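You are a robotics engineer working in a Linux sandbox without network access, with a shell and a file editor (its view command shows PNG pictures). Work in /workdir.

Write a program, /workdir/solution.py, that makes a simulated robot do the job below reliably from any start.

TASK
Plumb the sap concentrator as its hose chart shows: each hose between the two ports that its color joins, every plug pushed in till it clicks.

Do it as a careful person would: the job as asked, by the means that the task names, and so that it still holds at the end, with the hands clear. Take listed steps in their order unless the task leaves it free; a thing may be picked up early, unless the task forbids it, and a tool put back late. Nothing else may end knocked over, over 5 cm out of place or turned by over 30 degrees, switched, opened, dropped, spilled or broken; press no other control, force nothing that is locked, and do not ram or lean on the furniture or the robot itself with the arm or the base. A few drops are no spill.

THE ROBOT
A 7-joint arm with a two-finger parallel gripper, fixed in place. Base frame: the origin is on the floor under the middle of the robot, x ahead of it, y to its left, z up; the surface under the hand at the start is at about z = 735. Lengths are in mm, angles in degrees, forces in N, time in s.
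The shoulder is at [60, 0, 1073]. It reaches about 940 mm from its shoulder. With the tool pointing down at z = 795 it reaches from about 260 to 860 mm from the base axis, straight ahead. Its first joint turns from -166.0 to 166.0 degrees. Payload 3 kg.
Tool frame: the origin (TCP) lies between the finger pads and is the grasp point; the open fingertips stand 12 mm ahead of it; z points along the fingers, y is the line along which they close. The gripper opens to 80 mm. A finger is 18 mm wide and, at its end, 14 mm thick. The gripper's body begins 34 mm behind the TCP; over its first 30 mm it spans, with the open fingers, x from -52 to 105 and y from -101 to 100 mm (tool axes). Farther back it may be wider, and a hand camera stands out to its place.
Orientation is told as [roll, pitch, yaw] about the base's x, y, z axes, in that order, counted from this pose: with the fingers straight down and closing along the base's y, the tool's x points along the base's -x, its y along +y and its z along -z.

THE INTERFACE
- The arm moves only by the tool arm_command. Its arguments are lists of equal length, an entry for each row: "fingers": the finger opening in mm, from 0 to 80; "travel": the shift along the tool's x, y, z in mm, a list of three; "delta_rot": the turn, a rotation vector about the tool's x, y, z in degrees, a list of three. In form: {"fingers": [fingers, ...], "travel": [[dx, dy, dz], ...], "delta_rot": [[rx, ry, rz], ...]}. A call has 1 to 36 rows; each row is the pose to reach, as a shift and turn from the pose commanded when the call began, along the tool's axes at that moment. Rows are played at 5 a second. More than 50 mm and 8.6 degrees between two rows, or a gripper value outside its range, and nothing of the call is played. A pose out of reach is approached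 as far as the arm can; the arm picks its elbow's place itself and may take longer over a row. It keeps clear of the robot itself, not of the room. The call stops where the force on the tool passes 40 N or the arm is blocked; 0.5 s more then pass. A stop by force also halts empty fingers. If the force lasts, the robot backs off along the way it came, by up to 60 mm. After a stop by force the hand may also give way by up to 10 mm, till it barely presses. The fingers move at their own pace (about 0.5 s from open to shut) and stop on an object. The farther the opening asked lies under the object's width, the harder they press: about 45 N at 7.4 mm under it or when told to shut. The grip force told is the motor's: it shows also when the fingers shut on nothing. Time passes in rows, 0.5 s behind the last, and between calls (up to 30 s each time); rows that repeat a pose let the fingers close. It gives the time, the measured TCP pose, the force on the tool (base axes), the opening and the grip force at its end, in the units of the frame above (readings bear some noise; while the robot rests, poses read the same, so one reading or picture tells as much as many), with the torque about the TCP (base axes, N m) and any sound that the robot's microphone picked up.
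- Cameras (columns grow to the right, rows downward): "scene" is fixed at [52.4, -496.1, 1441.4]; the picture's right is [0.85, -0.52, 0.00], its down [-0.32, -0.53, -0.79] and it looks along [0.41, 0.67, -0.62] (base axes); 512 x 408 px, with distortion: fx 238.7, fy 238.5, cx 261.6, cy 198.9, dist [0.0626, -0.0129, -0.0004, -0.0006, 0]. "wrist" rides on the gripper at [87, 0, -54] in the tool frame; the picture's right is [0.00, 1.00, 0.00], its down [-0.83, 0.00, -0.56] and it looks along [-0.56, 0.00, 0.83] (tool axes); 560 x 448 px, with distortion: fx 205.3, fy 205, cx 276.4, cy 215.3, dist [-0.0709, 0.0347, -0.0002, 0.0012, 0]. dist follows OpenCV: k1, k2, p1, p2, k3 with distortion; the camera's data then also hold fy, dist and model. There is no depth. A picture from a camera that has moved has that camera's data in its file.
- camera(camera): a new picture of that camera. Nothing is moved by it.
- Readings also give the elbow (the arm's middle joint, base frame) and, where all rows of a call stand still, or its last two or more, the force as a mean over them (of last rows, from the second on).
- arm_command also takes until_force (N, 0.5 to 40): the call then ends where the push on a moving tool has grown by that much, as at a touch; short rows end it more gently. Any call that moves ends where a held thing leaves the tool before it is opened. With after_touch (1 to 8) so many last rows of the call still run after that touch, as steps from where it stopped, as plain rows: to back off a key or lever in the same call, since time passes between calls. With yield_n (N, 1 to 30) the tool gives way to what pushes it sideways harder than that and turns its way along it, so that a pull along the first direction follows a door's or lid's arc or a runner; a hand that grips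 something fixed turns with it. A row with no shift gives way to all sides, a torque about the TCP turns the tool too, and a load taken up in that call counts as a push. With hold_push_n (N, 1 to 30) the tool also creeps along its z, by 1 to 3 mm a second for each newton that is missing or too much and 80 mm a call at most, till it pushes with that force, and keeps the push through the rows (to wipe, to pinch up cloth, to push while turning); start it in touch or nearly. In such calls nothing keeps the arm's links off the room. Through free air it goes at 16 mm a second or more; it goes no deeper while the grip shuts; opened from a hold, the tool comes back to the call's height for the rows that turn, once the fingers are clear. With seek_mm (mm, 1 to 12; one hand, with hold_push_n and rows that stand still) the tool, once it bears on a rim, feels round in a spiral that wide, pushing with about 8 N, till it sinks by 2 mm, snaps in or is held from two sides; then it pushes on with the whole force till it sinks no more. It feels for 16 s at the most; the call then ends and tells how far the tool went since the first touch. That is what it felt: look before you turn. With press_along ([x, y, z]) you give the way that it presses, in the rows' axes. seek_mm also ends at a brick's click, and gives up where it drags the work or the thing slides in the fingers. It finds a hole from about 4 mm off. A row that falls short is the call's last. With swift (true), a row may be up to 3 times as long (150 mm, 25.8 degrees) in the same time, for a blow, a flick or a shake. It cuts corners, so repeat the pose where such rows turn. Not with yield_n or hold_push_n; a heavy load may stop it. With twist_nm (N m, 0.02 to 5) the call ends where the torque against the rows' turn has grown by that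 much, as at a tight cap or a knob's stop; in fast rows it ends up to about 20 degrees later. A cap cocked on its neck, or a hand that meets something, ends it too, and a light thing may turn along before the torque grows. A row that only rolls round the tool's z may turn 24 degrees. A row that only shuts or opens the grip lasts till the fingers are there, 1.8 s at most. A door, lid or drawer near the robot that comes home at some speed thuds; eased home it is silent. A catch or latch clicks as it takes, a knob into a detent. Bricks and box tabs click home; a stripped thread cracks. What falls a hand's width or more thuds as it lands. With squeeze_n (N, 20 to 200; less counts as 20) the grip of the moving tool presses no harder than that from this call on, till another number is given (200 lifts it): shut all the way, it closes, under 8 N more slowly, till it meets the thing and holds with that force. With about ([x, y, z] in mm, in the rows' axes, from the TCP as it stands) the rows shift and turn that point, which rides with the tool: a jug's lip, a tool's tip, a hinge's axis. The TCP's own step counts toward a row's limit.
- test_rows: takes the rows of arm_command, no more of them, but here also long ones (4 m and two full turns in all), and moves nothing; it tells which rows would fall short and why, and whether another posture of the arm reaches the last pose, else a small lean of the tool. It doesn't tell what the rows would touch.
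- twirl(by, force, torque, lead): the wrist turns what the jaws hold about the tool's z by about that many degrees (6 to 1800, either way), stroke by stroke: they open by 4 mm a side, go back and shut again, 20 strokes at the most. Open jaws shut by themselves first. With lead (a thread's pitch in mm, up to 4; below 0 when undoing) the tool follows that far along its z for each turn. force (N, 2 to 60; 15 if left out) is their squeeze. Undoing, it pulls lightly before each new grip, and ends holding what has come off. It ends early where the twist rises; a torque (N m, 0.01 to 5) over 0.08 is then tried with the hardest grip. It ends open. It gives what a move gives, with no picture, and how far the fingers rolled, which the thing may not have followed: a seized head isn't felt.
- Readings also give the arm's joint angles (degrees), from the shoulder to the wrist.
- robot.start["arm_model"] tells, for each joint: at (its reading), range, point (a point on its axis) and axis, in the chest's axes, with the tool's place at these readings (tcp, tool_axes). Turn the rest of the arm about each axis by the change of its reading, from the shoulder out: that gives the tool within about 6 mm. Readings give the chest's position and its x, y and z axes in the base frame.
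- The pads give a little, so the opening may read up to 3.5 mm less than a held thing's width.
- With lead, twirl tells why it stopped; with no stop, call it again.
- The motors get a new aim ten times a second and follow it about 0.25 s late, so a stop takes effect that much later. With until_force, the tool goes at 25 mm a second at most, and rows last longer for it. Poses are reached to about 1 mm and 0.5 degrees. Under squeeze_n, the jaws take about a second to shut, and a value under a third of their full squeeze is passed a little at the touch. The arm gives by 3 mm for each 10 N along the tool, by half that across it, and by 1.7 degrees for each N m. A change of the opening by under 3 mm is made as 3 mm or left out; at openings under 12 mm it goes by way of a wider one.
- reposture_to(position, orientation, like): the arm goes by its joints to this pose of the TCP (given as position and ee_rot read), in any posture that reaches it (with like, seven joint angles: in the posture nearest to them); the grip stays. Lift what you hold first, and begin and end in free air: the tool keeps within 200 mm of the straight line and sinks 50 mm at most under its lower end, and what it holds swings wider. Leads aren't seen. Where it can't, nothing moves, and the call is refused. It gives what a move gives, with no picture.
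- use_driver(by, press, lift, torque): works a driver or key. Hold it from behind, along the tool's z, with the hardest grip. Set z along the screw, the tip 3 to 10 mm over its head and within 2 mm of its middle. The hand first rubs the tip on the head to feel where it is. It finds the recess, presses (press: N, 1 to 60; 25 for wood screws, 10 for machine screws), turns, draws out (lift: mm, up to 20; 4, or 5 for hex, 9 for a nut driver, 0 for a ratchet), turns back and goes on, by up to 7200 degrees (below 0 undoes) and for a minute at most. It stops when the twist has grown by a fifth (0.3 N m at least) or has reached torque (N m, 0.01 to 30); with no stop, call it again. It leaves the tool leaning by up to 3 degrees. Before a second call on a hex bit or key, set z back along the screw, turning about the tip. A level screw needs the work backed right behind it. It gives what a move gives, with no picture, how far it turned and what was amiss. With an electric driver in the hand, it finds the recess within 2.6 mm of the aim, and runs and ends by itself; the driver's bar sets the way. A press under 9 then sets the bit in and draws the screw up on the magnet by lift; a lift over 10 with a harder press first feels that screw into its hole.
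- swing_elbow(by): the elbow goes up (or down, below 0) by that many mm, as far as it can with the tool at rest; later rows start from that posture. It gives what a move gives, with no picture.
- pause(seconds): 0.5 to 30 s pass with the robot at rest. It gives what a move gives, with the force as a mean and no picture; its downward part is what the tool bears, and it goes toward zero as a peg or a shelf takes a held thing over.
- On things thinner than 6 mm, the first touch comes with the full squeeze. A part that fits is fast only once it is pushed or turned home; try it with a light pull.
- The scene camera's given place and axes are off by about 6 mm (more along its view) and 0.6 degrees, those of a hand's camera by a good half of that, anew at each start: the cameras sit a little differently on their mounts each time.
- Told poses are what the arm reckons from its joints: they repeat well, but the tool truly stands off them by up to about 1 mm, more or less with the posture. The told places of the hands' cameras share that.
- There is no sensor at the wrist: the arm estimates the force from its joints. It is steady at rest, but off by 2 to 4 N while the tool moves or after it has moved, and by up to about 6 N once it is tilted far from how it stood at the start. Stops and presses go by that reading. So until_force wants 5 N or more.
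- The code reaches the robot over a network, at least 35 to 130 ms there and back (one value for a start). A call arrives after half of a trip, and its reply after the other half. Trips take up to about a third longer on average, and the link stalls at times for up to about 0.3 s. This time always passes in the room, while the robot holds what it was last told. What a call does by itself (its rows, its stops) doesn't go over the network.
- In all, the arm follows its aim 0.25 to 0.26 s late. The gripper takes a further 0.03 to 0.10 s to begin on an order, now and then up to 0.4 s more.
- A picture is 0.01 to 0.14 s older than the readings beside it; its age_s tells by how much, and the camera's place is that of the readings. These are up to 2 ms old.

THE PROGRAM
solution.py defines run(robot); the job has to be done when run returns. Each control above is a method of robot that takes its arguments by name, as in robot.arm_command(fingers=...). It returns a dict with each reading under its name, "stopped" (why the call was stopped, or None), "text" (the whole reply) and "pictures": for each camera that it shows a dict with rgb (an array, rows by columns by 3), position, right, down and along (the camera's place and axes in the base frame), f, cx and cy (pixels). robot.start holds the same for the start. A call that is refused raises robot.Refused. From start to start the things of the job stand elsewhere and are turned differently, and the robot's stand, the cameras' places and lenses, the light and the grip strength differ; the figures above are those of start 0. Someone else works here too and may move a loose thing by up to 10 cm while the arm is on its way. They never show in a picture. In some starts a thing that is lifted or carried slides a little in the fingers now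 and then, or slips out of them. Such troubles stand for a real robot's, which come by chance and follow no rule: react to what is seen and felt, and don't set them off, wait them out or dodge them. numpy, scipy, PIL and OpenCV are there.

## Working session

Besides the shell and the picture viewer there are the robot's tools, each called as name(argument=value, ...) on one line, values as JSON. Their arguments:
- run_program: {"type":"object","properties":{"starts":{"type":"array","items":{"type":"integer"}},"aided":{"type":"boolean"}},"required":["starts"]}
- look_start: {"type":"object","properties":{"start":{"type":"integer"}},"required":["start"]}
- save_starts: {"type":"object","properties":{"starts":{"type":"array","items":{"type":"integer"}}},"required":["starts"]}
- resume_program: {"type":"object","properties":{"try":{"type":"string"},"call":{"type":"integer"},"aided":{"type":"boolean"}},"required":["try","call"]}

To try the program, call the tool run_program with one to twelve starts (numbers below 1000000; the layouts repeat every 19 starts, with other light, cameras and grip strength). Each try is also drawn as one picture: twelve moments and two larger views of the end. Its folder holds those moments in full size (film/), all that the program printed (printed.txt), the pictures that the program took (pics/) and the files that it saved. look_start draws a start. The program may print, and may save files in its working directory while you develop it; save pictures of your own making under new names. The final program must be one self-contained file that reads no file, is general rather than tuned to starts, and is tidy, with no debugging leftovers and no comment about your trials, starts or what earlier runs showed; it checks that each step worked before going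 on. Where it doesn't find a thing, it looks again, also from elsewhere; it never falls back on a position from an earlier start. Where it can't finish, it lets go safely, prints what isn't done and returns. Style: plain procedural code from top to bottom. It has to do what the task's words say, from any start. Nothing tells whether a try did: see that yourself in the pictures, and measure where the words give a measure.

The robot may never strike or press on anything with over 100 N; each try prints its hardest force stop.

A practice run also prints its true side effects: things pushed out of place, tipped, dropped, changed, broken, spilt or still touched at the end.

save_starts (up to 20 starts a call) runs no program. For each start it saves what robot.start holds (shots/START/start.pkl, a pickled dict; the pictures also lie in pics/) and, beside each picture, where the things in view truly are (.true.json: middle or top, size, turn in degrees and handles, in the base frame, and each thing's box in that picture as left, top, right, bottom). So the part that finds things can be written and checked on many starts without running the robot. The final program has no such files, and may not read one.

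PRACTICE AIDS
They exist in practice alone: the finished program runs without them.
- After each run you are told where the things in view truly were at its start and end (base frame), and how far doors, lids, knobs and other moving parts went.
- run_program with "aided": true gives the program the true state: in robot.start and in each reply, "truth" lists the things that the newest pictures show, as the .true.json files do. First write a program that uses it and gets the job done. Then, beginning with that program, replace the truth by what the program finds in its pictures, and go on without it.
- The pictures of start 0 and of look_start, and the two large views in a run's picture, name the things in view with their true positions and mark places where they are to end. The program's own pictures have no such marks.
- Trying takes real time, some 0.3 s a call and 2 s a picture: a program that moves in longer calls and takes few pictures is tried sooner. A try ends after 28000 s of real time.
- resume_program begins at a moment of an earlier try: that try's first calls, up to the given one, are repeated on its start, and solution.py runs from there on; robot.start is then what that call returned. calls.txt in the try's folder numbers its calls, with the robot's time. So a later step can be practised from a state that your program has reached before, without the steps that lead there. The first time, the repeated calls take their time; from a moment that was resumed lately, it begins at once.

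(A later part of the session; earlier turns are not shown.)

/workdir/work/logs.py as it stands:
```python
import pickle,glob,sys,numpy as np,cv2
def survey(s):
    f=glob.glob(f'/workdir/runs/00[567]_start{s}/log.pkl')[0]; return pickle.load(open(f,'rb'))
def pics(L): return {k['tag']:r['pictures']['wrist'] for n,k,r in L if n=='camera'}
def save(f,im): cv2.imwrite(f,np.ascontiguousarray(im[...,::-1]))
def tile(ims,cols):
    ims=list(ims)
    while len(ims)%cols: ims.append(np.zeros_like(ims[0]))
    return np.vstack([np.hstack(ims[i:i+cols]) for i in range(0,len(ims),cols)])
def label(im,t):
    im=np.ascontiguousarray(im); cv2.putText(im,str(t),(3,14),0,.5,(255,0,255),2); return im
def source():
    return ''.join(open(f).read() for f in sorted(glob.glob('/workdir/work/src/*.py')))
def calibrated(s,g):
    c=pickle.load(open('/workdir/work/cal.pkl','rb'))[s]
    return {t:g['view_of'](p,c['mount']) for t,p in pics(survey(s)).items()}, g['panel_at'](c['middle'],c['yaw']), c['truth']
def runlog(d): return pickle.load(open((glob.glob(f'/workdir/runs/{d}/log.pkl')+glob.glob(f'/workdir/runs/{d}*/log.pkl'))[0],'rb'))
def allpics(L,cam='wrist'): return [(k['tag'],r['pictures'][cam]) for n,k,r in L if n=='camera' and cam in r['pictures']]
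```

```bash
cd /workdir/work/src; cat 40_plugs.py 50_survey.py 60_hand.py
```

```text
# ---------------------------------------------------------------- seeing plugs

def ramp(value, low, high):
    return np.clip((value - low) / (high - low), 0, 1)


def shades(rgb):
    """Blueness, redness and brightness as logarithms, which shadows change little."""
    red, green, blue = np.moveaxis(np.log(cv2.GaussianBlur(rgb.astype(np.float32), (0, 0), 0.6) + 4), -1, 0)
    return blue - (red + green) / 2, red - green, (red + green + blue) / 3


def tint(rgb, colour):
    """How surely each pixel has a colour, from 0 to 1."""
    blue, red, light = shades(rgb)
    tests = {"red": [ramp(red + 0.55 * blue, 0.1, 0.45), ramp(red, 0.2, 0.6)],
             "yellow": [ramp(-blue - 1.5 * red, 0.15, 0.75), ramp(red, -0.25, -0.05)],
             "green": [ramp(-red - 0.8 * blue, 0.18, 0.5), ramp(-red, 0.05, 0.3)],
             "blue": [ramp(blue, 0.03, 0.35), ramp(-red, 0.0, 0.15)],
             "white": [ramp(-np.abs(blue + 0.08), -0.4, -0.2), ramp(-np.abs(red), -0.2, -0.1), ramp(light, 3.6, 4.2)],
             "brass": [ramp(-blue, 0.45, 1.0), ramp(-blue - 1.5 * red, 0.1, 0.4), ramp(red, -0.1, 0.05)]}
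    return np.min(tests[colour] + [ramp(light, 2.4, 3.0)], 0).astype(np.float32)


def evidence(view, colour):
    """Layers for fitting a part: its colour, then what has to change across its outline."""
    if colour not in view.layers:
        own = tint(view.rgb, colour)
        blue, red, light = shades(view.rgb)
        view.layers[colour] = np.dstack([own, blue / 0.25, red / 0.2, light / 0.9] if colour == "white" else [own, own])
    return view.layers[colour]


def outline(eye, start, end, radius, ends):
    """Points on the silhouettes of cylinders, in pairs that face each other, with their outward normals."""
    axis = (end - start) / np.linalg.norm(end - start, axis=-1, keepdims=True)
    sight = (start + end) / 2 - eye
    sight /= np.linalg.norm(sight, axis=-1, keepdims=True)
    side = np.cross(axis, sight)
    side /= np.linalg.norm(side, axis=-1, keepdims=True) + 1e-9
    onward = np.cross(sight, side)
    count = int(np.linalg.norm(end[0] - start[0]) / 4)
    points = [start + (end - start) * (k + 0.5) / count + sign * radius * side for k in range(count) for sign in (1, -1)]
    normals = [side, -side] * count
    squash = 1.0 if ends == "round" else np.abs((axis * sight).sum(-1, keepdims=True))
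    for cap, sign in {"flat": ((start, -1), (end, 1)), "round": ((end, 1),), "hidden": ()}[ends]:
        for across in (0.85, -0.85, 0.55, -0.55, 0.2, -0.2):
            out = sign * np.sqrt(1 - across ** 2)
            points.append(cap + radius * (across * side + out * squash * onward))
            normal = across * squash * side + out * onward
            normals.append(normal / np.linalg.norm(normal, axis=-1, keepdims=True))
    return np.stack(points, 1), np.stack(normals, 1)


def part_score(view, layers, feet, axes, part, margin):
    """How well a part of a plug shows in a view, for many poses at once."""
    start, end = feet + axes @ part[0], feet + axes @ part[1]
    points, normals = outline(view.place, start, end, *part[2:])
    inner, outer = (sample(view, points + sign * margin * normals, layers) for sign in (-1, 1))
    change = inner[..., 1:] - outer[..., 1:]
    edge = change[..., 0] if change.shape[-1] == 1 else np.tanh(1.5 * np.linalg.norm(change, axis=-1))
    core = sample(view, points / 2 + (start + end)[:, None] / 4, layers)[..., 0]
    support = inner[..., 0] * edge * (0.4 + 0.6 * core)
    return 0.3 * support.mean(1) + 0.7 * np.minimum(support[:, ::2], support[:, 1::2]).mean(1)


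def plug_scorer(views, colour, pin):
    """A function that rates poses of a plug by how well they fit the views."""
    layers = [(evidence(view, colour), evidence(view, "brass")) for view in views]

    def score(feet, axes, margin, barb=True):
        total = 0.0
        for view, (own, brass) in zip(views, layers):
            total += 0.65 * part_score(view, own, feet, axes, PLUG_BODY, margin)
            if barb:
                total += 0.35 * part_score(view, own, feet, axes, PLUG_BARB, margin)
            if pin:
                total += 0.45 * part_score(view, brass, feet, axes, PLUG_PIN, margin)
        return total / len(views)
    return score


def refine_plug(score, foot, axes, shift, spin, rounds=12, count=200):
    """Climb to the best pose nearby, where shifts and turns of about these sizes are to be expected."""
    random = np.random.default_rng(0)
    mean, spread = np.zeros(6), np.eye(6)

    def poses(tries):
        turned = turn(tries[:, 3:] * spin) @ axes
        return foot + 12 * (axes[:, 2] - turned[:, :, 2]) + tries[:, :3] * shift, turned

    for margin in np.linspace(2.6, 1.2, rounds):
        tries = random.multivariate_normal(mean, spread, count)
        scores = score(*poses(tries), margin) - 0.005 * (tries ** 2).sum(1)
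        best = tries[np.argsort(-scores)[:count // 8]]
        spread = 0.3 * spread + 0.7 * (best - mean).T @ (best - mean) / len(best)
        mean = best.mean(0)
    feet, turned = poses(mean[None])
    return SimpleNamespace(foot=feet[0], axes=turned[0], score=float(score(feet, turned, 1.5)[0]))


def landmark_mask(view, colour):
    """What gives a loose plug away: its body, or the brass pin of a white one. The yellow hose is too long for a pin."""
    if colour != "white":
        return tint(view.rgb, colour)
    brass = tint(view.rgb, "brass")
    _, blobs, boxes, _ = cv2.connectedComponentsWithStats((brass > 0.4).astype(np.uint8))
    long = np.hypot(boxes[:, 2], boxes[:, 3]) > 45 * view.focal[0] / (view.place[2] - TABLE_Z - PANEL_HEIGHT)
    return brass * ~cv2.dilate((long[blobs] & (blobs > 0)).astype(np.uint8), np.ones((5, 5))).astype(bool)


def likely_places(views, colour, grid, taken, apart, count):
    """The places of a grid where the views agree best on such a landmark, away from the plugs at `taken`."""
    votes = []
    for view in views:
        blur = (2.7 if colour == "white" else 4.7) * view.focal[0] / (view.place[2] - TABLE_Z)
        vote = sample(view, grid, cv2.GaussianBlur(landmark_mask(view, colour), (0, 0), blur))
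        votes.append(np.where(in_sight(view, grid), vote, np.nan).ravel())
    seen = np.isfinite(votes).sum(0)
    votes = np.nan_to_num(np.sort(votes, 0))
    agreement = (seen > 1) * (votes[0] + votes[1] + 2 * votes.sum(0) / np.maximum(seen, 1)) / 4
    places, chosen = grid.reshape(-1, 3), []
    for foot in taken:
        agreement[np.linalg.norm(places - foot - 15 * UP, axis=1) < 20] = 0
    while len(chosen) < count and agreement.max() > 0.1:
        chosen.append(places[agreement.argmax()])
        agreement[np.linalg.norm(places - chosen[-1], axis=1) < apart] = 0
    return chosen


def search_plug(views, colour, grid, taken):
    """The best pose of a plug anywhere on a grid of places, however it lies, or None."""
    score = plug_scorer(views, colour, pin=True)
    anchor = np.array([0.0, 0.0, -10.0 if colour == "white" else 15.0])
    places = likely_places(views, colour, grid, taken, 6, 40)
    turns = Rotation.random(500, random_state=0).as_matrix()
    rolls = turn(np.outer(np.arange(0, 360, 15), UP))
    starts = []
    for place in places:
        scores = score(place - turns @ anchor, turns, 3.0, barb=False)
        starts += [(scores[k], place - turns[k] @ anchor, turns[k]) for k in np.argsort(-scores)[:2]]
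    found = []
    for _, foot, axes in sorted(starts, key=lambda start: -start[0])[:10]:
        rough = refine_plug(lambda *pose: score(*pose, barb=False), foot, axes, (3, 3, 3), (12, 12, 12), rounds=6)
        for flip, foot in ((np.eye(3), rough.foot), (np.diag([-1, 1, -1]), rough.foot + 30 * rough.axes[:, 2])):
            choices = rough.axes @ flip @ rolls
            scores = score(np.tile(foot, (len(rolls), 1)), choices, 2.0)
            found.append((scores.max(), foot, choices[scores.argmax()]))
    found = [refine_plug(score, foot, axes, (2, 2, 2), (8, 8, 8)) for _, foot, axes in sorted(found, key=lambda f: -f[0])[:4]]
    return max(found, key=lambda plug: plug.score, default=None)


# ---------------------------------------------------------------- the chart and the hose rest

def read_chart(view, panel):
    """The two ports of each colour, from the dots on the chart's dark band, or None."""
    step = 2.0
    upward = np.cos(np.radians(CHART_LEAN)) * UP + np.sin(np.radians(CHART_LEAN)) * panel.v
    grid = plane_grid(on_panel(panel, 0, *CHART_ROW), panel.u, upward, 340, 60, step)
    light = sample(view, grid, shades(view.rgb)[2])
    bright = ramp(light - np.percentile(light, 85), -0.7, -0.15)
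    dots = np.array([sample(view, grid, tint(view.rgb, colour)) * (bright if colour == "white" else 1)
                     for colour in COLOURS] + [bright], np.float32)
    dots = np.array([cv2.GaussianBlur(layer, (0, 0), 1.5) for layer in dots])
    beside = (np.roll(dots[-1], 11, 1) + np.roll(dots[-1], -11, 1)) / 2
    best = (-np.inf, None)
    for scale in np.arange(0.84, 1.04, 0.01):
        shifts = np.rint(scale * PORT_U / step).astype(int)
        row = np.array([np.roll(dots[:-1] - beside, -shift, 2) for shift in shifts])
        score = np.sort(row, 0)[-2:].sum((0, 1)) + row.max(1).sum(0)
        if score.max() > best[0]:
            best = (score.max(), row[(..., *np.unravel_index(score.argmax(), score.shape))])
    wiring = {colour: np.flatnonzero(best[1].argmax(1) == k).tolist() for k, colour in enumerate(COLOURS)}
    return wiring if all(len(ports) == 2 for ports in wiring.values()) and best[1].max(1).min() > 0 else None


def find_rest(views, panel):
    """The wooden bar that holds the plugs, or None."""
    step = 2.0
    length, width = np.rint(np.array(REST_SIZE) / step).astype(int)
    bar = np.pad(np.ones((width + 2, length), np.float32), 10)
    bar = bar / bar.sum() - (1 - bar) / (1 - bar).sum()
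    middle = on_panel(panel, 0, 70, -PANEL_HEIGHT / 2)
    grid = plane_grid(middle, panel.u, panel.v, 500, 240, step)
    seen = np.array([in_sight(view, grid) for view in views])
    redness = np.array([sample(view, grid, shades(view.rgb)[1]) for view in views])
    redness = np.where(redness > 0.55, 0.15, np.clip(redness, 0, 0.35))
    redness = ((redness * seen).sum(0) / np.maximum(seen.sum(0), 1)).astype(np.float32)
    centre = np.array(redness.shape[::-1]) // 2
    best = (0.0, None, None)
    for skew in np.arange(-30, 30.1, 0.5):
        turned = cv2.warpAffine(redness, cv2.getRotationMatrix2D(centre.tolist(), skew, 1), redness.shape[::-1])
        _, score, _, corner = cv2.minMaxLoc(cv2.matchTemplate(turned, bar, cv2.TM_CCORR))
        if score > best[0]:
            best = (score, step * (corner + (np.array(bar.shape[::-1]) - 1) / 2 - centre), panel.yaw + skew)
    score, offset, yaw = best
    if score < 0.08:
        return None
    u, v = heading(yaw), heading(yaw + 90)
    middle = middle + offset[0] * u + offset[1] * v + PANEL_HEIGHT / 2 * UP
    return SimpleNamespace(middle=middle, yaw=yaw, u=u, v=v)


def plugs_in_rest(views, rest):
    """The plugs that stand in the rest's slots. Their pattern also tells best where the rest ends."""
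    step, reach = 2.0, 60
    grid = plane_grid(rest.middle, rest.u, rest.v, SLOT_U[-1] + step * reach, 4, step)
    feet, line = grid.reshape(-1, 3), grid[len(grid) // 2]
    axes = np.tile(turn(rest.yaw * UP), (len(feet), 1, 1))
    weights = np.array([in_sight(view, feet + 15 * UP) / np.linalg.norm(feet - view.place, axis=1) ** 4 for view in views])
    scores = np.array([[plug_scorer([view], colour, pin=False)(feet, axes, 2.5, barb=False) for view in views] for colour in COLOURS])
    scores = ((scores * weights).sum(1) / np.maximum(weights.sum(0), 1e-15)).reshape(len(COLOURS), *grid.shape[:2]).max(1)
    slots = np.rint((SLOT_U - SLOT_U[0]) / step).astype(int)
    shift = max(range(2 * reach + 1), key=lambda k: scores[:, slots + k].max(0).sum() - 0.002 * abs(k - reach))
    rest.middle = line[slots + shift].mean(0)
    scores = cv2.dilate(scores, np.ones((1, 5)))
    return [SimpleNamespace(colour=COLOURS[scores[:, k].argmax()], foot=line[k], score=scores[:, k].max())
            for k in slots + shift if scores[:, k].max() > 0.2]


# ---------------------------------------------------------------- picking and plugging

def height(job, place):
    return place[2] - job.panel.middle[2]


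def at_height(job, place, level):
    return np.r_[place[:2], job.panel.middle[2] + level]


def square_to_panel(job, yaw=0.0, pitch=0.0):
    return tool_axes(job.panel.yaw + 90 + yaw, pitch)


def rise(job, level=TRAVEL_HEIGHT):
    if height(job, job.at) < level - 5:
        move(job, at_height(job, job.at, level), step=25, within=5)


def travel(job, to, axes, fingers=None, step=40.0):
    """Cross over everything on the table, the wrist turning the way that its joint allows."""
    rise(job)
    swing = yaw_change((job.aim, job.aim_axes), (to, axes))
    if abs(swing) > 150:
        move(job, (job.aim + to) / 2, tool_axes(bearing(-job.aim_axes[:, 0]) + swing / 2), fingers, step, within=10)
    return move(job, to, axes, fingers, step)


def holds_plug(job):
    return job.fingers == 0 and 12.5 < job.reply["width"] < 20


def let_go(job):
    stand(job, 3, OPENING)
    reset_aim(job)
    move(job, job.at - 35 * job.axes[:, 2], step=20, within=8)


def look_from_above(job, place):
    """A picture with the camera over a place, the hand staying short of the pipes behind."""
    back = min(75.0, 170 - (place - job.panel.middle) @ job.panel.v)
    travel(job, at_height(job, place + back * job.panel.v, TRAVEL_HEIGHT + 10), square_to_panel(job), OPENING)
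    return look(job)


def fit_standing(view, colour, foot, yaw):
    """The pose of a plug that stands in a hole near a place, seen from above."""
    score = plug_scorer([view], colour, pin=False)
    body = refine_plug(lambda *pose: score(*pose, barb=False), foot, turn(yaw * UP), (6, 6, 0.3), (1.5, 1.5, 0))
    skews = np.arange(-180, 180, 5)
    choices = body.axes @ turn(np.outer(skews, UP))
    scores = score(np.tile(body.foot, (len(skews), 1)), choices, 1.5) - 0.02 * np.abs(skews) / 90
    return refine_plug(score, body.foot, choices[scores.argmax()], (1, 1, 0.1), (1, 1, 5), rounds=8)


def fit_in_hole(views, colour, foot, axes):
    """The pose of a plug in or on a hole, seen from several sides. It counts as seated unless raised fits clearly better."""
    score = plug_scorer(views, colour, pin=False)
    seated = refine_plug(score, foot, axes, (2, 2, 0.3), (1, 1, 2), rounds=8)
    raised = max((refine_plug(score, foot + lift * UP, axes, (3, 3, 3), (5, 5, 4), rounds=8) for lift in (5, 11, 17)),
                 key=lambda plug: plug.score)
    return raised if raised.foot[2] > foot[2] + 2.5 and raised.score > seated.score + 0.04 else seated


def approach_standing(job, colour, hole):
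    """Measure a plug that stands in a hole and hover over it. Returns its pose, or None if it isn't there."""
    above = look_from_above(job, hole)
    plug = fit_standing(above, colour, hole, job.panel.yaw)
    if plug.score < 0.2:
        return None
    travel(job, at_height(job, plug.foot, TRAVEL_HEIGHT - 5), upright_grasp(plug))
    aslant = look(job)
    plug = fit_in_hole([above, aslant], colour, plug.foot, plug.axes)
    still_there = plug_scorer([aslant], colour, pin=False)(plug.foot[None], plug.axes[None], 2.0, barb=False)[0] > 0.12
    return plug if still_there and plug.score > 0.25 else None


def upright_grasp(plug):
    """The tool's axes for taking an upright plug by the flats beside its barb."""
    axes = turn((bearing(plug.axes[:, 1]) - 90) * UP) @ HOLD
    return axes if abs(wrist_angle(plug.foot, axes)) < WRIST_LIMIT else turn(180 * UP) @ axes


def grip(job, to, axes, aside=np.zeros(3)):
    """Slide the open fingers down to a pose, last of all in from aside, and shut them. Returns whether they hold a plug."""
    move(job, to + aside - 35 * axes[:, 2], axes, OPENING, step=20, within=0.6, until_force=15)
    if not move(job, to + aside, axes, step=15, within=1.5, until_force=9) and np.linalg.norm(job.at - to - aside) > 4:
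        return False
    if aside.any():
        move(job, job.aim - aside, until_force=9)
    stand(job, 4, 0)
    return holds_plug(job)


def draw_out(job):
    """Lift a held plug out of its hole, giving way sideways so that its pin doesn't bind."""
    drawn = move(job, job.at - 26 * job.axes[:, 2], step=9, within=12, yield_n=2)
    reset_aim(job)
    return drawn and holds_plug(job)


def plug_in_hand(job, colour, hold):
    """How the held plug sits in the fingers (tool frame). One picture doesn't tell how deep: that stays as given."""
    score = plug_scorer([look(job)], colour, pin=True)
    return refine_plug(lambda feet, turned, margin: score(job.at + feet @ job.axes.T, job.axes @ turned, margin, barb=False),
                       hold.foot, hold.axes, (4, 1.5, 0), (0.5, 2, 0))


def pin_depth(job, hold):
    """How far the held plug's pin reaches below the top of the panel and the rest."""
    return PIN_LENGTH - height(job, job.at + job.axes @ hold.foot)


def find_hole(job, colour, hold, hole, axes, force):
    """Carry the held plug to a hole and feel its pin in. Returns whether it went in."""
    job.clicked = False
    travel(job, at_height(job, hole, TRAVEL_HEIGHT), axes, step=20)
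    for _ in range(4):
        if not holds_plug(job):
            break
        seen = plug_in_hand(job, colour, hold)
        job.note_held(colour, seen, hold.foot)
        touch = hole - axes @ (seen.foot - PIN_LENGTH * seen.axes[:, 2])
        move(job, touch + 20 * UP, axes, step=20, within=0.5)
        if move(job, touch + 3 * UP, step=10, within=0.5, until_force=7) and holds_plug(job):
            stand(job, 2, hold_push_n=force, seek_mm=4)
            if job.clicked or "it sank" in job.reply["text"] or pin_depth(job, hold) > 4:
                return True
        job.note("missed", True)
        hold = SimpleNamespace(foot=hold.foot - pin_depth(job, hold) * UP, axes=hold.axes)
        reset_aim(job)
        rise(job)
    job.note("lost", True)
    return False


def rock_in(job):
    """Push on while circling the plug's top a little, which frees a pin that binds."""
    arm, poses = height(job, job.at) + 4, []
    for tilt in [2.0 * heading(angle) for angle in range(0, 1080, 45)] + [np.zeros(3)]:
        axes = job.axes @ turn(tilt)
        poses.append((job.at + arm * (job.axes[:, 2] - axes[:, 2]), axes))
    follow(job, poses, hold_push_n=30, yield_n=2)
    reset_aim(job)


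def push_home(job):
    """Push a plug whose pin is in its port till it clicks. Returns whether it did."""
    for harder in (False, False, True):
        if job.clicked or not holds_plug(job):
            break
        if harder:
            follow(job, straight(job, job.aim - 18 * UP, job.aim_axes, 1.5))
        else:
            rock_in(job)
    return job.clicked
```

```bash
cd /workdir/work/src; cat 70_loose.py 80_job.py; cd ..; cat dev.py debug.py e10.py mk.sh calls.py shots.py
```

```text
# ---------------------------------------------------------------- plugs that lie about

def box_of_places(job, middle, half_u, half_v, step):
    levels = np.arange(4 - PANEL_HEIGHT, 30, step)
    return np.vstack([plane_grid(at_height(job, middle, level), job.panel.u, job.panel.v, half_u, half_v, step) for level in levels])


def within_bounds(job, place, level):
    """The nearest place at that height where the hand stays clear of what stands around the work area."""
    offset = place - job.panel.middle
    return on_panel(job.panel, np.clip(offset @ job.panel.u, -430, 430), np.clip(offset @ job.panel.v, -120, 165), level)


def examine(job, colour, place):
    """The pose of a loose plug near a place, from three close pictures, or None."""
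    views = []
    for u, v in ((-60, 65), (60, 65), (0, -5)):
        travel(job, within_bounds(job, place + u * job.panel.u + v * job.panel.v, TRAVEL_HEIGHT), square_to_panel(job), 80)
        views.append(look(job))
    plug = search_plug(views, colour, box_of_places(job, place, 50, 50, 2.5), standing_plugs(job))
    return plug if plug and plug.score > 0.4 else None


def find_loose(job, colour, near):
    """Look all round a place for a plug that stands in no hole."""
    views = []
    for u, v in ((-170, 100), (-170, -30), (0, -30), (170, -30), (170, 100), (0, 100)):
        u = np.clip(u + (near - job.panel.middle) @ job.panel.u, -340, 340)
        travel(job, on_panel(job.panel, u, v, 170), square_to_panel(job, pitch=12), 80)
        views.append(look(job))
    grid = box_of_places(job, on_panel(job.panel, 0, 15, 0), 500, 215, 4.0)
    for place in likely_places(views, colour, grid, standing_plugs(job), 45, 3):
        plug = examine(job, colour, place)
        if plug:
            return plug
    return None


def standing_plugs(job):
    return ([plug.foot for plug in job.standing]
            + [job.panel.ports[k] for k in job.connected])


def headroom(job, points):
    """How far the lowest of some points stays above the table and the things on it."""
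    u, v = (points - job.panel.middle) @ job.panel.u, (points - job.panel.middle) @ job.panel.v
    along, across = (points - job.rest.middle) @ job.rest.u, (points - job.rest.middle) @ job.rest.v
    u = np.abs(u)
    tops = [20 * ((u > 347) & (u < 371) & (v > -35)), 20 * ((u < 371) & (v > -35) & (v < -8)),
            26 * ((u < 371) & (v > 205)), 250 * ((u < 371) & (v > 245)), 26 * ((u < 296) & (v > -70) & (v < 21)),
            26 * ((np.abs(along) < REST_SIZE[0] / 2 + 4) & (np.abs(across) < REST_SIZE[1] / 2 + 3))]
    tops += [57 * (np.linalg.norm((points - foot)[:, :2], axis=1) < 15) for foot in standing_plugs(job)]
    return (points[:, 2] - (job.panel.middle[2] - PANEL_HEIGHT) - np.max(tops, 0)).min()


def hand_points(opening):
    """The underside of the open fingers, the gripper's body and its camera, in the tool frame."""
    x, y = np.eye(3)[:2]
    faces = [plane_grid(np.array([0, side * (opening / 2 + 7), 12]), x, y, 9, 7, 2.3) for side in (-1, 1)]
    faces += [plane_grid(np.array([0, side * (opening / 2 + 11), -8]), x, y, 10, 10, 5) for side in (-1, 1)]
    faces += [plane_grid(np.array([0, 0, -34]), x, y, 52, 101, 6.5), plane_grid(np.array([79, 0, -34]), x, y, 26, 45, 6.5)]
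    return np.vstack([face.reshape(-1, 3) for face in faces])


def hand_fits(job, place, axes, opening=OPENING, margin=0.5):
    return abs(wrist_angle(place, axes)) < WRIST_LIMIT and headroom(job, place + hand_points(opening) @ axes.T) > margin


def pinches(job, plug):
    """Tool poses that have room to take a loose plug by two flats, the most promising first.

    Beside the barb the fingers take the whole body; on other flats they pinch the end above the barb.
    `slant` is how far the pin will point off the fingers, toward the camera.
    """
    options = []
    for yaw, pitch, roll in product(range(0, 360, 6), (0, 12, -12, 24, -24), (0, 7, -7, 14, -14)):
        axes = tool_axes(yaw, pitch, roll)
        flat = 45 * round(bearing(axes[:, 1] @ plug.axes) / 45)
        normal = plug.axes @ heading(flat)
        held = axes.T @ turn(np.degrees(np.cross(normal, axes[:, 1]))) @ plug.axes
        misfit = np.degrees(np.arccos(min(normal @ axes[:, 1], 1.0)))
        slant = np.degrees(np.arctan2(-held[0, 2], -held[2, 2]))
        if misfit < 20 and abs(slant) < 100:
            cost = 1.5 * misfit + 0.4 * abs(slant) + 0.2 * abs(pitch) + 0.8 * abs(roll) + 15 * bool(flat % 180)
            options.append((cost, axes, held, slant, flat % 180 == 0))
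    for cost, axes, held, slant, deep in sorted(options, key=lambda option: option[0])[:80]:
        along = GRIP_HEIGHT if deep else 24.0
        for depth in np.arange(0.0 if deep else 5.5, 8.1, 1.25):
            pivot = np.array([0.0 if deep else 4.0 * np.clip(slant / 45, -1, 1), 0.0, depth])
            place = plug.foot + along * plug.axes[:, 2] - axes @ pivot
            if hand_fits(job, place, axes):
                yield SimpleNamespace(cost=cost + depth, place=place, axes=axes, slant=slant, pivot=pivot, along=along,
                                      barb=turn([0, -slant, 0]) @ held[:, 1], aside=5.0 * (not deep) * plug.axes[:, 2] * [1, 1, 0])
                break


def pivot_pose(job, pinch, wall, part, gap=0.0):
    """The tool's pose partway through righting a plug: its tip stays on a wall while its top swings over it."""
    u, v, inward = wall
    inward, side = heading(job.panel.yaw + inward), np.sign(pinch.slant)
    lean = np.clip(abs(pinch.slant) - 50, 0, 20 if side > 0 else 30)
    tilt = np.radians((abs(pinch.slant) - lean + 3) * max(1 - part / 0.7, 0) - 3)
    axes = turn(lean * min(1, 2 - 2 * part) * np.cross(UP, inward)) @ tool_axes(bearing(-side * inward))
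    tip = on_panel(job.panel, u, v, 13 - PANEL_HEIGHT) - (PLUG_PIN[2] + gap) * inward
    return tip + (pinch.along - PLUG_PIN[1][2]) * (np.cos(tilt) * UP - np.sin(tilt) * inward) - axes @ pinch.pivot, axes


def port_pose(job, port, barb, start):
    """The tool's pose over a port that points the barb the usual way, as far as hose and wrist allow, and its drawback."""
    options = []
    for off in range(-180, 180, 5):
        pose = port, tool_axes(job.panel.yaw + BARB_BEARING + off - bearing(TOOL_DOWN @ barb))
        if abs(wrist_angle(*pose)) < WRIST_LIMIT:
            twist = abs(yaw_change(start, pose))
            options.append((0.3 * abs(off) + 0.1 * twist + max(twist - 110, 0), pose[1]))
    return min(options, key=lambda option: option[0])


def plan_righting(job, plug, port, partner):
    """The best pinch for a loose plug, with the wall to right it on if it needs that, or None."""
    plans = []
    for pinch in pinches(job, plug):
        start = pinch.place, pinch.axes
        cost, pinch.at_port = port_pose(job, port, pinch.barb, start)
        if abs(pinch.slant) <= 12:
            plans.append((pinch.cost + cost, pinch, None))
            continue
        for wall in WALLS:
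            place, axes = pivot_pose(job, pinch, wall, 0.0)
            twist = max(abs(yaw_change(start, (place, axes))), abs(yaw_change((place, axes), (port, pinch.at_port))))
            span = np.linalg.norm(place + 60 * axes @ pinch.barb - partner)
            strain = 0.2 * twist + max(twist - 110, 0) + 0.5 * max(span - 140, 0) + 0.1 * np.linalg.norm(place - pinch.place)
            plans.append((pinch.cost + cost + strain + 20, pinch, wall))
    for cost, pinch, wall in sorted(plans, key=lambda plan: plan[0]):
        if wall is None or all(hand_fits(job, *pivot_pose(job, pinch, wall, part), 18, 3) for part in (0.0, 0.4, 1.0)):
            job.note(f"plan {cost:.0f} pinch {pinch.cost:.0f} slant {pinch.slant:.0f} {pinch.pivot} {pinch.along} wall {wall}", True)
            return pinch, wall
    return None


def pivot_upright(job, pinch, wall):
    """Turn a pinched plug pin down in the fingers by pushing its tip against a wall."""
    place, axes = pivot_pose(job, pinch, wall, 0.0, gap=10)
    travel(job, at_height(job, place, TRAVEL_HEIGHT), axes, step=20)
    job.dbg()
    move(job, place, step=15, within=1, until_force=12)
    path = [pivot_pose(job, pinch, wall, part) for part in np.r_[np.linspace(0, 1, 24), 1]]
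    for i in range(0, 25, 5):
        done = holds_plug(job) and follow(job, path[i:i+5], until_force=25)
        job.dbg()
    move(job, *pivot_pose(job, pinch, wall, 1.0, gap=10))
    return done and holds_plug(job)


def pick_loose(job, plug, port, partner):
    """Take up a loose plug and bring it upright. Returns how it sits in the fingers and the tool's axes for its port, or None."""
    plan = plan_righting(job, plug, port, partner)
    if plan is None:
        return None
    pinch, wall = plan
    travel(job, at_height(job, pinch.place, TRAVEL_HEIGHT), pinch.axes, OPENING)
    ok = grip(job, pinch.place, pinch.axes, pinch.aside)
    job.dbg()
    if ok and (wall is None or pivot_upright(job, pinch, wall)):
        slant = turn([0, 0.0 if wall else pinch.slant, 0])
        axes = slant @ np.column_stack([np.cross(pinch.barb, -UP), pinch.barb, -UP])
        return SimpleNamespace(foot=pinch.pivot - pinch.along * axes[:, 2], axes=axes), pinch.at_port @ slant.T
    let_go(job)
    return None


def lay_in_the_open(job, partner):
    """Lift a hose by its standing plug and set that down one slot farther out, so that the loose end lies free."""
    side = np.sign((partner.foot - job.rest.middle) @ job.rest.u)
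    slot = job.rest.middle + side * SLOT_U[-1] * job.rest.u
    hold = pick(job, partner)
    if hold is None:
        return
    axes = square_to_panel(job)
    travel(job, at_height(job, slot, 300), axes, step=15)
    for u, v, level in ((365, 10, 300), (365, 10, 150)):
        move(job, on_panel(job.panel, side * u, v, level), step=12, within=10)
    if find_hole(job, partner.colour, hold, slot, axes, 10):
        job.standing.append(SimpleNamespace(colour=partner.colour, foot=slot, score=1.0))
    let_go(job)


# ---------------------------------------------------------------- the job

def find_panel(job):
    """Find the port row and calibrate the hand camera on it. Returns the pictures taken, or None."""
    pictures = job.robot.start["pictures"].values()
    for side in (200, -200, 0):
        middle, yaw = guess_panel([view_of(picture) for picture in pictures])
        job.panel = panel_at(middle, yaw)
        repose(job, *LOOKOUTS[0])
        row = find_port_row(look(job), middle, yaw)
        if row:
            job.panel = row
            pictures = tour(job)
            if calibrate(job, pictures):
                return pictures
        repose(job, side, 0, 380, 0, 20)
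        pictures = [look(job).picture, job.robot.camera(camera="scene")["pictures"]["scene"]]
    return None


def tour(job):
    pictures = []
    rise(job)
    for u, v, level, yaw, pitch in LOOKOUTS:
        travel(job, on_panel(job.panel, u, v, level), square_to_panel(job, yaw, pitch), 80)
        pictures.append(look(job).picture)
    return pictures


def find_wiring(job):
    wiring = None
    for pose in CHART_VIEWS:
        repose(job, *pose)
        wiring = read_chart(look(job), job.panel)
        if wiring:
            break
    repose(job, *LOOKOUTS[0])
    return wiring


def take_stock(job, pictures):
    """Note where the rest is and which plugs stand in it."""
    views = [view_of(picture, job.mount) for picture in pictures]
    job.rest = find_rest(views, job.panel) or job.rest
    job.standing = plugs_in_rest(views, job.rest) if job.rest else []


def open_ports(job, colour):
    return [port for port in job.wiring[colour] if port not in job.connected]


def next_move(job, colour):
    """The standing plug to take next and its port: hoses don't cross themselves and are stretched least."""
    ports = open_ports(job, colour)
    plugs = sorted((plug for plug in job.standing if plug.colour == colour), key=lambda plug: plug.foot @ job.panel.u)
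    if len(ports) == 1:
        return max(plugs, key=lambda plug: plug.score), ports[0]
    left, right = plugs[0], plugs[-1]
    if np.linalg.norm(right.foot - job.panel.ports[ports[0]]) < np.linalg.norm(left.foot - job.panel.ports[ports[1]]):
        return left, ports[0]
    return right, ports[1]


def pick(job, standing):
    """Take a standing plug out of its hole. Returns how it sits in the fingers, or None."""
    job.standing = [plug for plug in job.standing if plug is not standing]
    plug = approach_standing(job, standing.colour, standing.foot)
    if plug is None:
        job.note("not there", True)
        return None
    axes = upright_grasp(plug)
    job.note(f"pick {standing.colour} s{plug.score:.2f} yaw {wrap(bearing(plug.axes[:, 1]) - 90 - job.panel.yaw):.0f} h{height(job, plug.foot):.0f}", height(job, plug.foot) > 2)
    if grip(job, plug.foot + GRIP_HEIGHT * plug.axes[:, 2], axes):
        hold = SimpleNamespace(foot=(job.at[2] - plug.foot[2]) * UP, axes=axes.T @ turn((bearing(plug.axes[:, 1]) - 90) * UP))
        if draw_out(job):
            return hold
    job.note("pick failed", True)
    let_go(job)
    return None


def connect(job, colour):
    """Bring one more plug of a colour into its port."""
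    ports = open_ports(job, colour)
    standing = [plug for plug in job.standing if plug.colour == colour]
    if len(standing) >= len(ports):
        plug, port = next_move(job, colour)
        hold = pick(job, plug)
        axes = hold and port_pose(job, job.panel.ports[port], hold.axes[:, 1], (job.at, job.axes))[1]
    else:
        partner = standing[0].foot if standing else job.panel.ports[sum(job.wiring[colour]) - ports[0]]
        plug = find_loose(job, colour, partner)
        job.note(f"loose {colour} {desc(job, plug)}", True)
        if plug is None:
            return
        port = min(ports, key=lambda port: np.linalg.norm(job.panel.ports[port] - plug.foot))
        if standing and not plan_righting(job, plug, job.panel.ports[port], partner):
            lay_in_the_open(job, standing[0])
            return
        hold, axes = pick_loose(job, plug, job.panel.ports[port], partner) or (None, None)
    if hold:
        if find_hole(job, colour, hold, job.panel.ports[port], axes, 30):
            if push_home(job):
                job.connected[port] = colour
            else:
                job.standing.append(SimpleNamespace(colour=colour, foot=job.panel.ports[port], score=1.0))
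        job.note(f"port {port} {job.clicked} d{pin_depth(job, hold):.1f}", not job.clicked)
        let_go(job)
        if job.clicked:
            return
    take_stock(job, tour(job))


def run(robot):
    job = SimpleNamespace(robot=robot, mount=np.zeros(6), fingers=80.0, rest=None, standing=[], connected={}, clicked=False)
    dev(job)
    take_reading(job, robot.start)
    reset_aim(job)
    pictures = find_panel(job)
    take_stock(job, pictures)
    job.wiring = find_wiring(job)
    job.note(f"{job.wiring and sum(job.wiring.values(), [])} {''.join(p.colour[0] for p in job.standing)}", True)
    for colour in COLOURS:
        for _ in range(4):
            if open_ports(job, colour):
                connect(job, colour)
    travel(job, on_panel(job.panel, 0, 30, 240), square_to_panel(job, 0, 20), 80)
    job.note(f"end {sorted(job.connected)}", True)

# ---- development notes
def extra(r):
    return ' '.join(l for l in r['text'].split('\n') if not l.startswith(('clock','position','ee_rot','wrist_force','moment','width','finger_f','joint','elbow','chest')))
def uvh(job,p):
    d=np.array(p)-job.panel.middle; return np.round([d@job.panel.u,d@job.panel.v,d[2]],1)
def brief(job):
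    r=job.reply
    return f"t={r['clock']} uvh={uvh(job,job.at)} w={r['width']} F={r['wrist_force']} {r['stopped'] or ''} {extra(r)}"[:260]
def true_near(job,c,p):
    T=[t for t in job.robot.log[-1][2].get('truth',[]) if t['name']==c+' hose plug']
    return min(T,key=lambda t:np.linalg.norm(t['centre']-p)) if T else None
def show(job,name=None):
    T=job.robot.camera(camera='scene').get('truth',[])+job.robot.camera(camera='wrist').get('truth',[]); out=[]
    for t in T:
        if 'plug' in t['name'] and (name is None or name in t['name']) and not any(t['centre']==o['centre'] for o in out):
            out.append(t); print('   ',t['name'][:-10],uvh(job,t['centre']).round(),'tilt',t['tilt'],'yaw',round(wrap(t['yaw']-job.panel.yaw)))
    return out
def desc(job,p):
    if p is None: return 'None'
    P=job.panel
    return f"s{p.score:.2f} uvh {uvh(job,p.foot+p.axes@[0,4.5,5]).round()} tilt {np.degrees(np.arccos(p.axes[2,2])):.0f} top {wrap(bearing(p.axes[:,2])-P.yaw):.0f} barb {wrap(bearing(p.axes[:,1])-P.yaw):.0f} el {np.degrees(np.arcsin(p.axes[2,1])):.0f}"
def dev(job):
    f=open('notes.txt','w')
    def note(t,loud=False):
        n=len(job.robot.log)-1
        job.robot.tag=t.split(' s0')[0][:20]
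        if hasattr(job,'panel'): job.robot.log[0][1].update(mount=job.mount,middle=job.panel.middle,yaw=job.panel.yaw)
        print(n,t,brief(job),file=f,flush=True)
        if loud: print(n,t,brief(job))
    def note_held(c,h,foot):
        t=true_near(job,c,job.at); tf=job.axes.T@(t['centre']-job.at)-h.axes@[0,4.5,5]-foot if t else np.zeros(3)
        note(f"held s{h.score:.2f} {np.round(h.foot-foot,1)} p{np.degrees(np.arcsin(h.axes[0,2])):.0f} true {np.round(tf)} t{t and t['tilt']}",np.abs(tf).max()>4.6 or bool(t and t['tilt']>6))
    def dbg():
        job.robot.tag='dbg'; r=job.reply; look(job); T=[t for t in job.robot.log[-1][2].get('truth',[]) if 'plug' in t['name']]
        t=min(T,key=lambda t:np.linalg.norm(t['centre']-job.at)) if T else dict(tilt=None,centre=job.at)
        print('  ',len(job.robot.log)-1,uvh(job,job.at).round(),r['width'],r['wrist_force'],(r['stopped'] or '')[18:50],'tilt',t['tilt'],np.round(job.axes.T@(t['centre']-job.at)))
    job.note,job.note_held,job.dbg=note,note_held,dbg
def resumed(robot,run):
    import pickle,glob
    c=pickle.load(open(glob.glob(f'/workdir/runs/{run}/log.pkl')[0],'rb'))[0][1]
    job=SimpleNamespace(robot=robot,mount=c['mount'],panel=panel_at(c['middle'],c['yaw']),fingers=0.0,rest=None,standing=[],connected={},clicked=False)
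    dev(job); job.wiring=dict(white=[0,2],yellow=[1,3],green=[4,6],blue=[5,8],red=[7,9])
    if 'position' not in robot.start: robot.start=robot.pause(seconds=0.5)
    take_reading(job,robot.start); reset_aim(job); job.fingers=0.0 if job.reply['finger_force']>10 else float(round(job.reply['width']))
    return job
def begin(robot):
    job = SimpleNamespace(robot=robot, mount=np.zeros(6), fingers=80.0, rest=None, standing=[], connected={},clicked=False)
    dev(job); take_reading(job, robot.start); reset_aim(job)
    take_stock(job, find_panel(job)); job.wiring=dict(white=[0,2],yellow=[1,3],green=[4,6],blue=[5,8],red=[7,9])
    job.note(''.join(p.colour[0] for p in job.standing),True)
    return job

# ---- development wrapper
import pickle as _pickle, traceback as _tb
class _Proxy:
    def __init__(s, r):
        s._r = r; s.start = r.start; s.Refused = r.Refused; s.log = [('start', {}, r.start)]; s.tag = ''
    def __getattr__(s, n):
        f = getattr(s._r, n)
        def g(**k):
            r = f(**k)
            s.log.append((n, dict(k, tag=s.tag), r)); return r
        return g
_run = run
def run(robot):
    p = _Proxy(robot)
    try:
        _run(p)
    except Exception:
        print(_tb.format_exc())
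    finally:
        _pickle.dump(p.log, open('log.pkl', 'wb'))
def run(robot):
    job=begin(robot); P=job.panel
    c=[c for c in COLOURS if sum(p.colour==c for p in job.standing)==1][0]
    for _ in range(5):
        if open_ports(job,c): connect(job,c)
    travel(job,on_panel(P,np.sign(job.wiring[c][0]-3)*280,100,140),square_to_panel(job),80); job.note(f'end {job.connected}',True); look(job)
#!/bin/bash
cd /workdir; cat work/src/*.py work/dev.py "$@" work/debug.py > solution.py; python3 -c "import ast;ast.parse(open('solution.py').read())"
import sys,re; sys.path.insert(0,'/workdir/work')
from logs import *
L=runlog(sys.argv[1]); a,b=int(sys.argv[2]),int(sys.argv[3])
skip=('clock','position','ee_rot','wrist_force','moment','width','finger_f','joint','elbow','chest','stopped in','stops so','mean force')
for i,(n,k,r) in enumerate(L):
    if not a<=i<=b: continue
    if n=='camera': print(i,'cam',k['tag']); continue
    if 'position' not in r: print(i,n,r.get('text','')[:150]); continue
    o={q:w for q,w in k.items() if q not in('fingers','travel','delta_rot','tag','position','orientation','like')}
    ex=' '.join(l for l in r['text'].split('\n') if not l.startswith(skip))
    print(i,(len(k['fingers']),k['fingers'][-1],np.round(k['travel'][-1],1).tolist()) if n=='arm_command' else n,o or '',r['position'],r['ee_rot'],'w',r['width'],r['finger_force'],'F',r['wrist_force'],(r['stopped'] or '')[:70],ex[:130])
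import sys,re; sys.path.insert(0,'/workdir/work')
from logs import *
# run a b cols scale [crop]
L=runlog(sys.argv[1]); a,b=int(sys.argv[2]),int(sys.argv[3]); cols=int(sys.argv[4]); sc=float(sys.argv[5]); cr=list(map(int,sys.argv[6:10])) or [0,340,60,500]
ims=[]
for i,(n,k,r) in enumerate(L):
    if n=='camera' and a<=i<=b:
        p=r['pictures'][k['camera']]['rgb']; c=np.zeros((448,560,3),np.uint8); c[:p.shape[0],:p.shape[1]]=p
        ims.append(label(cv2.resize(c[cr[0]:cr[1],cr[2]:cr[3]],None,fx=sc,fy=sc,interpolation=cv2.INTER_CUBIC if sc>=1 else cv2.INTER_AREA),i))
print(len(ims)); save('/workdir/work/g.png',tile(ims[:60],cols))
```

```bash
cd /workdir; ls runs/018_start1 runs/018_start1/film; cat runs/018_start1/notes.txt | cut -c1-220; python3 work/calls.py 018_start1 172 186 | cut -c1-260
```

```text
runs/018_start1:
calls.txt
film
film.png
log.pkl
notes.txt
pics
printed.txt
solution.py

runs/018_start1/film:
00_0s.png
01_26s.png
02_45s.png
03_68s.png
04_105s.png
05_123s.png
06_155s.png
07_184s.png
08_238s.png
09_294s.png
10_353s.png
11_423s.png
15 wyyggbbrr t=16.4 uvh=[-313.    78.8  160.6] w=79.9 F=[-1.3, 0.3, -0.2]  
35 loose white s1.02 uvh [-423.   81.  -18.] tilt 89 top 59 barb -31 el 7 t=35.5 uvh=[-430.8   62.9   85.6] w=79.9 F=[-0.4, 0.9, -0.4]  
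35 plan 145 pinch 67 slant 77 [4. 0. 8.] 24.0 wall (-270, 19, -90) t=35.5 uvh=[-430.8   62.9   85.6] w=79.9 F=[-0.4, 0.9, -0.4]  
35 plan 145 pinch 67 slant 77 [4. 0. 8.] 24.0 wall (-270, 19, -90) t=35.5 uvh=[-430.8   62.9   85.6] w=79.9 F=[-0.4, 0.9, -0.4]  
64 held s0.30 [ 5.  0. -0.] p-2 true [ 23.   1. -26.] t106 t=73.4 uvh=[-2.634e+02 -1.000e-01  8.480e+01] w=15.8 F=[-2.2, 0.2, -1.3]  
74 port 0 False d39.8 t=111.7 uvh=[-269.2    0.5   12.2] w=15.8 F=[-2.5, -1.4, 5.3] stopped in row 5: the force on the tool passed its limit at 44 N (the readings are from after the stop); the commanded pose is now the m
108 loose white s0.69 uvh [-269.  -66.    8.] tilt 84 top 146 barb 55 el 7 t=147.7 uvh=[-255.8  -87.    83.9] w=79.7 F=[-0.6, 1.7, 2.1]  stops so far: 1, the hardest at 44 N
108 plan 126 pinch 58 slant -60 [-4.    0.    6.75] 24.0 wall (-270, 19, -90) t=147.7 uvh=[-255.8  -87.    83.9] w=79.7 F=[-0.6, 1.7, 2.1]  stops so far: 1, the hardest at 44 N
108 plan 126 pinch 58 slant -60 [-4.    0.    6.75] 24.0 wall (-270, 19, -90) t=147.7 uvh=[-255.8  -87.    83.9] w=79.7 F=[-0.6, 1.7, 2.1]  stops so far: 1, the hardest at 44 N
134 held s0.36 [-4.8 -0.9 -0.1] p6 true [-18.  -0. -10.] t63 t=187.1 uvh=[-2.629e+02 -2.000e-01  8.530e+01] w=15.6 F=[-2.6, 0.9, -0.6]  stops so far: 1, the hardest at 44 N
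142 port 0 False d37.8 t=212.7 uvh=[-271.5    9.3   12.8] w=15.6 F=[-0.6, -1.6, 4.3] stopped in row 5: the force on the tool passed its limit at 43 N (the readings are from after the stop); the commanded pose is now the 
176 loose white s0.66 uvh [-333.  -78.  -17.] tilt 88 top 118 barb 27 el 9 t=251.5 uvh=[-326.9 -101.9   84.4] w=79.9 F=[-1.8, 0.8, -1.6]  stops so far: 2, the hardest at 44 N
176 plan 138 pinch 69 slant -76 [-4.    0.    6.75] 24.0 wall (-270, 19, -90) t=251.5 uvh=[-326.9 -101.9   84.4] w=79.9 F=[-1.8, 0.8, -1.6]  stops so far: 2, the hardest at 44 N
176 plan 138 pinch 69 slant -76 [-4.    0.    6.75] 24.0 wall (-270, 19, -90) t=251.5 uvh=[-326.9 -101.9   84.4] w=79.9 F=[-1.8, 0.8, -1.6]  stops so far: 2, the hardest at 44 N
219 loose white s0.67 uvh [-345.  -75.  -17.] tilt 88 top 117 barb 27 el 5 t=308.4 uvh=[-344.   -94.4   84.6] w=79.7 F=[-1.7, 0.2, 1.2]  stops so far: 2, the hardest at 44 N
219 plan 131 pinch 61 slant -76 [-4.    0.    6.75] 24.0 wall (-270, 19, -90) t=308.4 uvh=[-344.   -94.4   84.6] w=79.7 F=[-1.7, 0.2, 1.2]  stops so far: 2, the hardest at 44 N
219 plan 131 pinch 61 slant -76 [-4.    0.    6.75] 24.0 wall (-270, 19, -90) t=308.4 uvh=[-344.   -94.4   84.6] w=79.7 F=[-1.7, 0.2, 1.2]  stops so far: 2, the hardest at 44 N
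261 loose white s0.68 uvh [-339.  -67.  -17.] tilt 88 top 119 barb 29 el 10 t=363.9 uvh=[-336.5  -90.5   84.8] w=79.9 F=[0.6, 1.5, 0.5]  stops so far: 2, the hardest at 44 N
265 pick white s0.74 yaw 51 h0 t=370.9 uvh=[-222.    62.7   79.6] w=31.4 F=[-1.2, 0.7, 1.9]  stops so far: 2, the hardest at 44 N
278 held s0.57 [ 2.8  0.1 -0. ] p-1 true [ 1.  0. -0.] t2 t=393.7 uvh=[-292.5   61.2   84.2] w=16.6 F=[-2.8, 0.0, 0.6]  stops so far: 2, the hardest at 44 N
288 end {} t=422.9 uvh=[-280.6   99.9  139.1] w=79.9 F=[-1.7, -0.3, -1.4]  stops so far: 2, the hardest at 44 N
172 cam port 0 False d37.8
173 (4, 80.0, [0.0, -120.0, 0.0])  [182.2, 544.9, 845.4] [0.1, 0.2, 45.2] w 79.9 0.1 F [-2.0, 1.0, -0.1]  
174 cam port 0 False d37.8
175 (4, 80.0, [70.0, 60.0, 0.0])  [90.2, 537.5, 845.3] [0.0, 0.1, 45.2] w 79.9 0.1 F [-1.8, 0.8, -1.6]  
176 cam port 0 False d37.8
177 (15, 31.0, [-21.9, 10.2, 0.0])  [98.3, 560.5, 845.2] [-0.1, -0.1, 148.5] w 31.2 0.1 F [-1.0, 1.0, 0.5]  
178 (15, 31.0, [-4.8, -23.7, 0.0])  [105.9, 583.5, 845.8] [0.0, -12.0, -108.0] w 31.2 0.1 F [-1.3, -1.2, 1.5]  
179 (5, 31.0, [24.9, -0.1, 58.1]) {'until_force': 15} [110.2, 595.1, 783.2] [0.0, -12.0, -108.1] w 31.2 0.1 F [-0.8, 0.0, 0.6]  
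180 (2, 31.0, [-0.2, -0.5, -0.7]) {'until_force': 15} [109.3, 594.6, 784.2] [0.0, -12.0, -108.1] w 31.2 0.0 F [-0.2, 0.3, 0.2]  
181 (2, 31.0, [0.8, 0.2, 0.1]) {'until_force': 15} [110.0, 595.9, 784.3] [0.0, -12.0, -108.1] w 31.2 0.0 F [-1.0, -0.2, 0.6]  
182 (4, 31.0, [-0.6, -0.1, 35.5]) {'until_force': 9} [109.3, 592.5, 770.7] [0.1, -12.1, -107.6] w 31.2 0.0 F [-2.5, 0.4, 2.0] stopped in row 2: the force on the tool changed by as much as was aske 
183 cam dbg
184 (3, 31.0, [0.0, 0.0, 0.0])  [109.3, 592.7, 770.7] [0.1, -12.1, -107.6] w 31.2 0.1 F [-2.3, 0.9, 1.3]  
185 (3, 31.0, [-0.0, -0.0, -35.0])  [111.5, 599.8, 805.5] [0.0, -12.0, -107.6] w 31.2 0.1 F [-2.3, 1.4, 0.3]  
186 (3, 31.0, [-8.5, 0.1, -40.1])  [111.1, 599.5, 845.6] [0.0, -12.0, -107.6] w 31.2 0.1 F [0.6, 2.2, 0.5]  
```

```bash
cd /workdir; python3 work/shots.py 018_start1 160 226 5 0.6
```

```text
26
```

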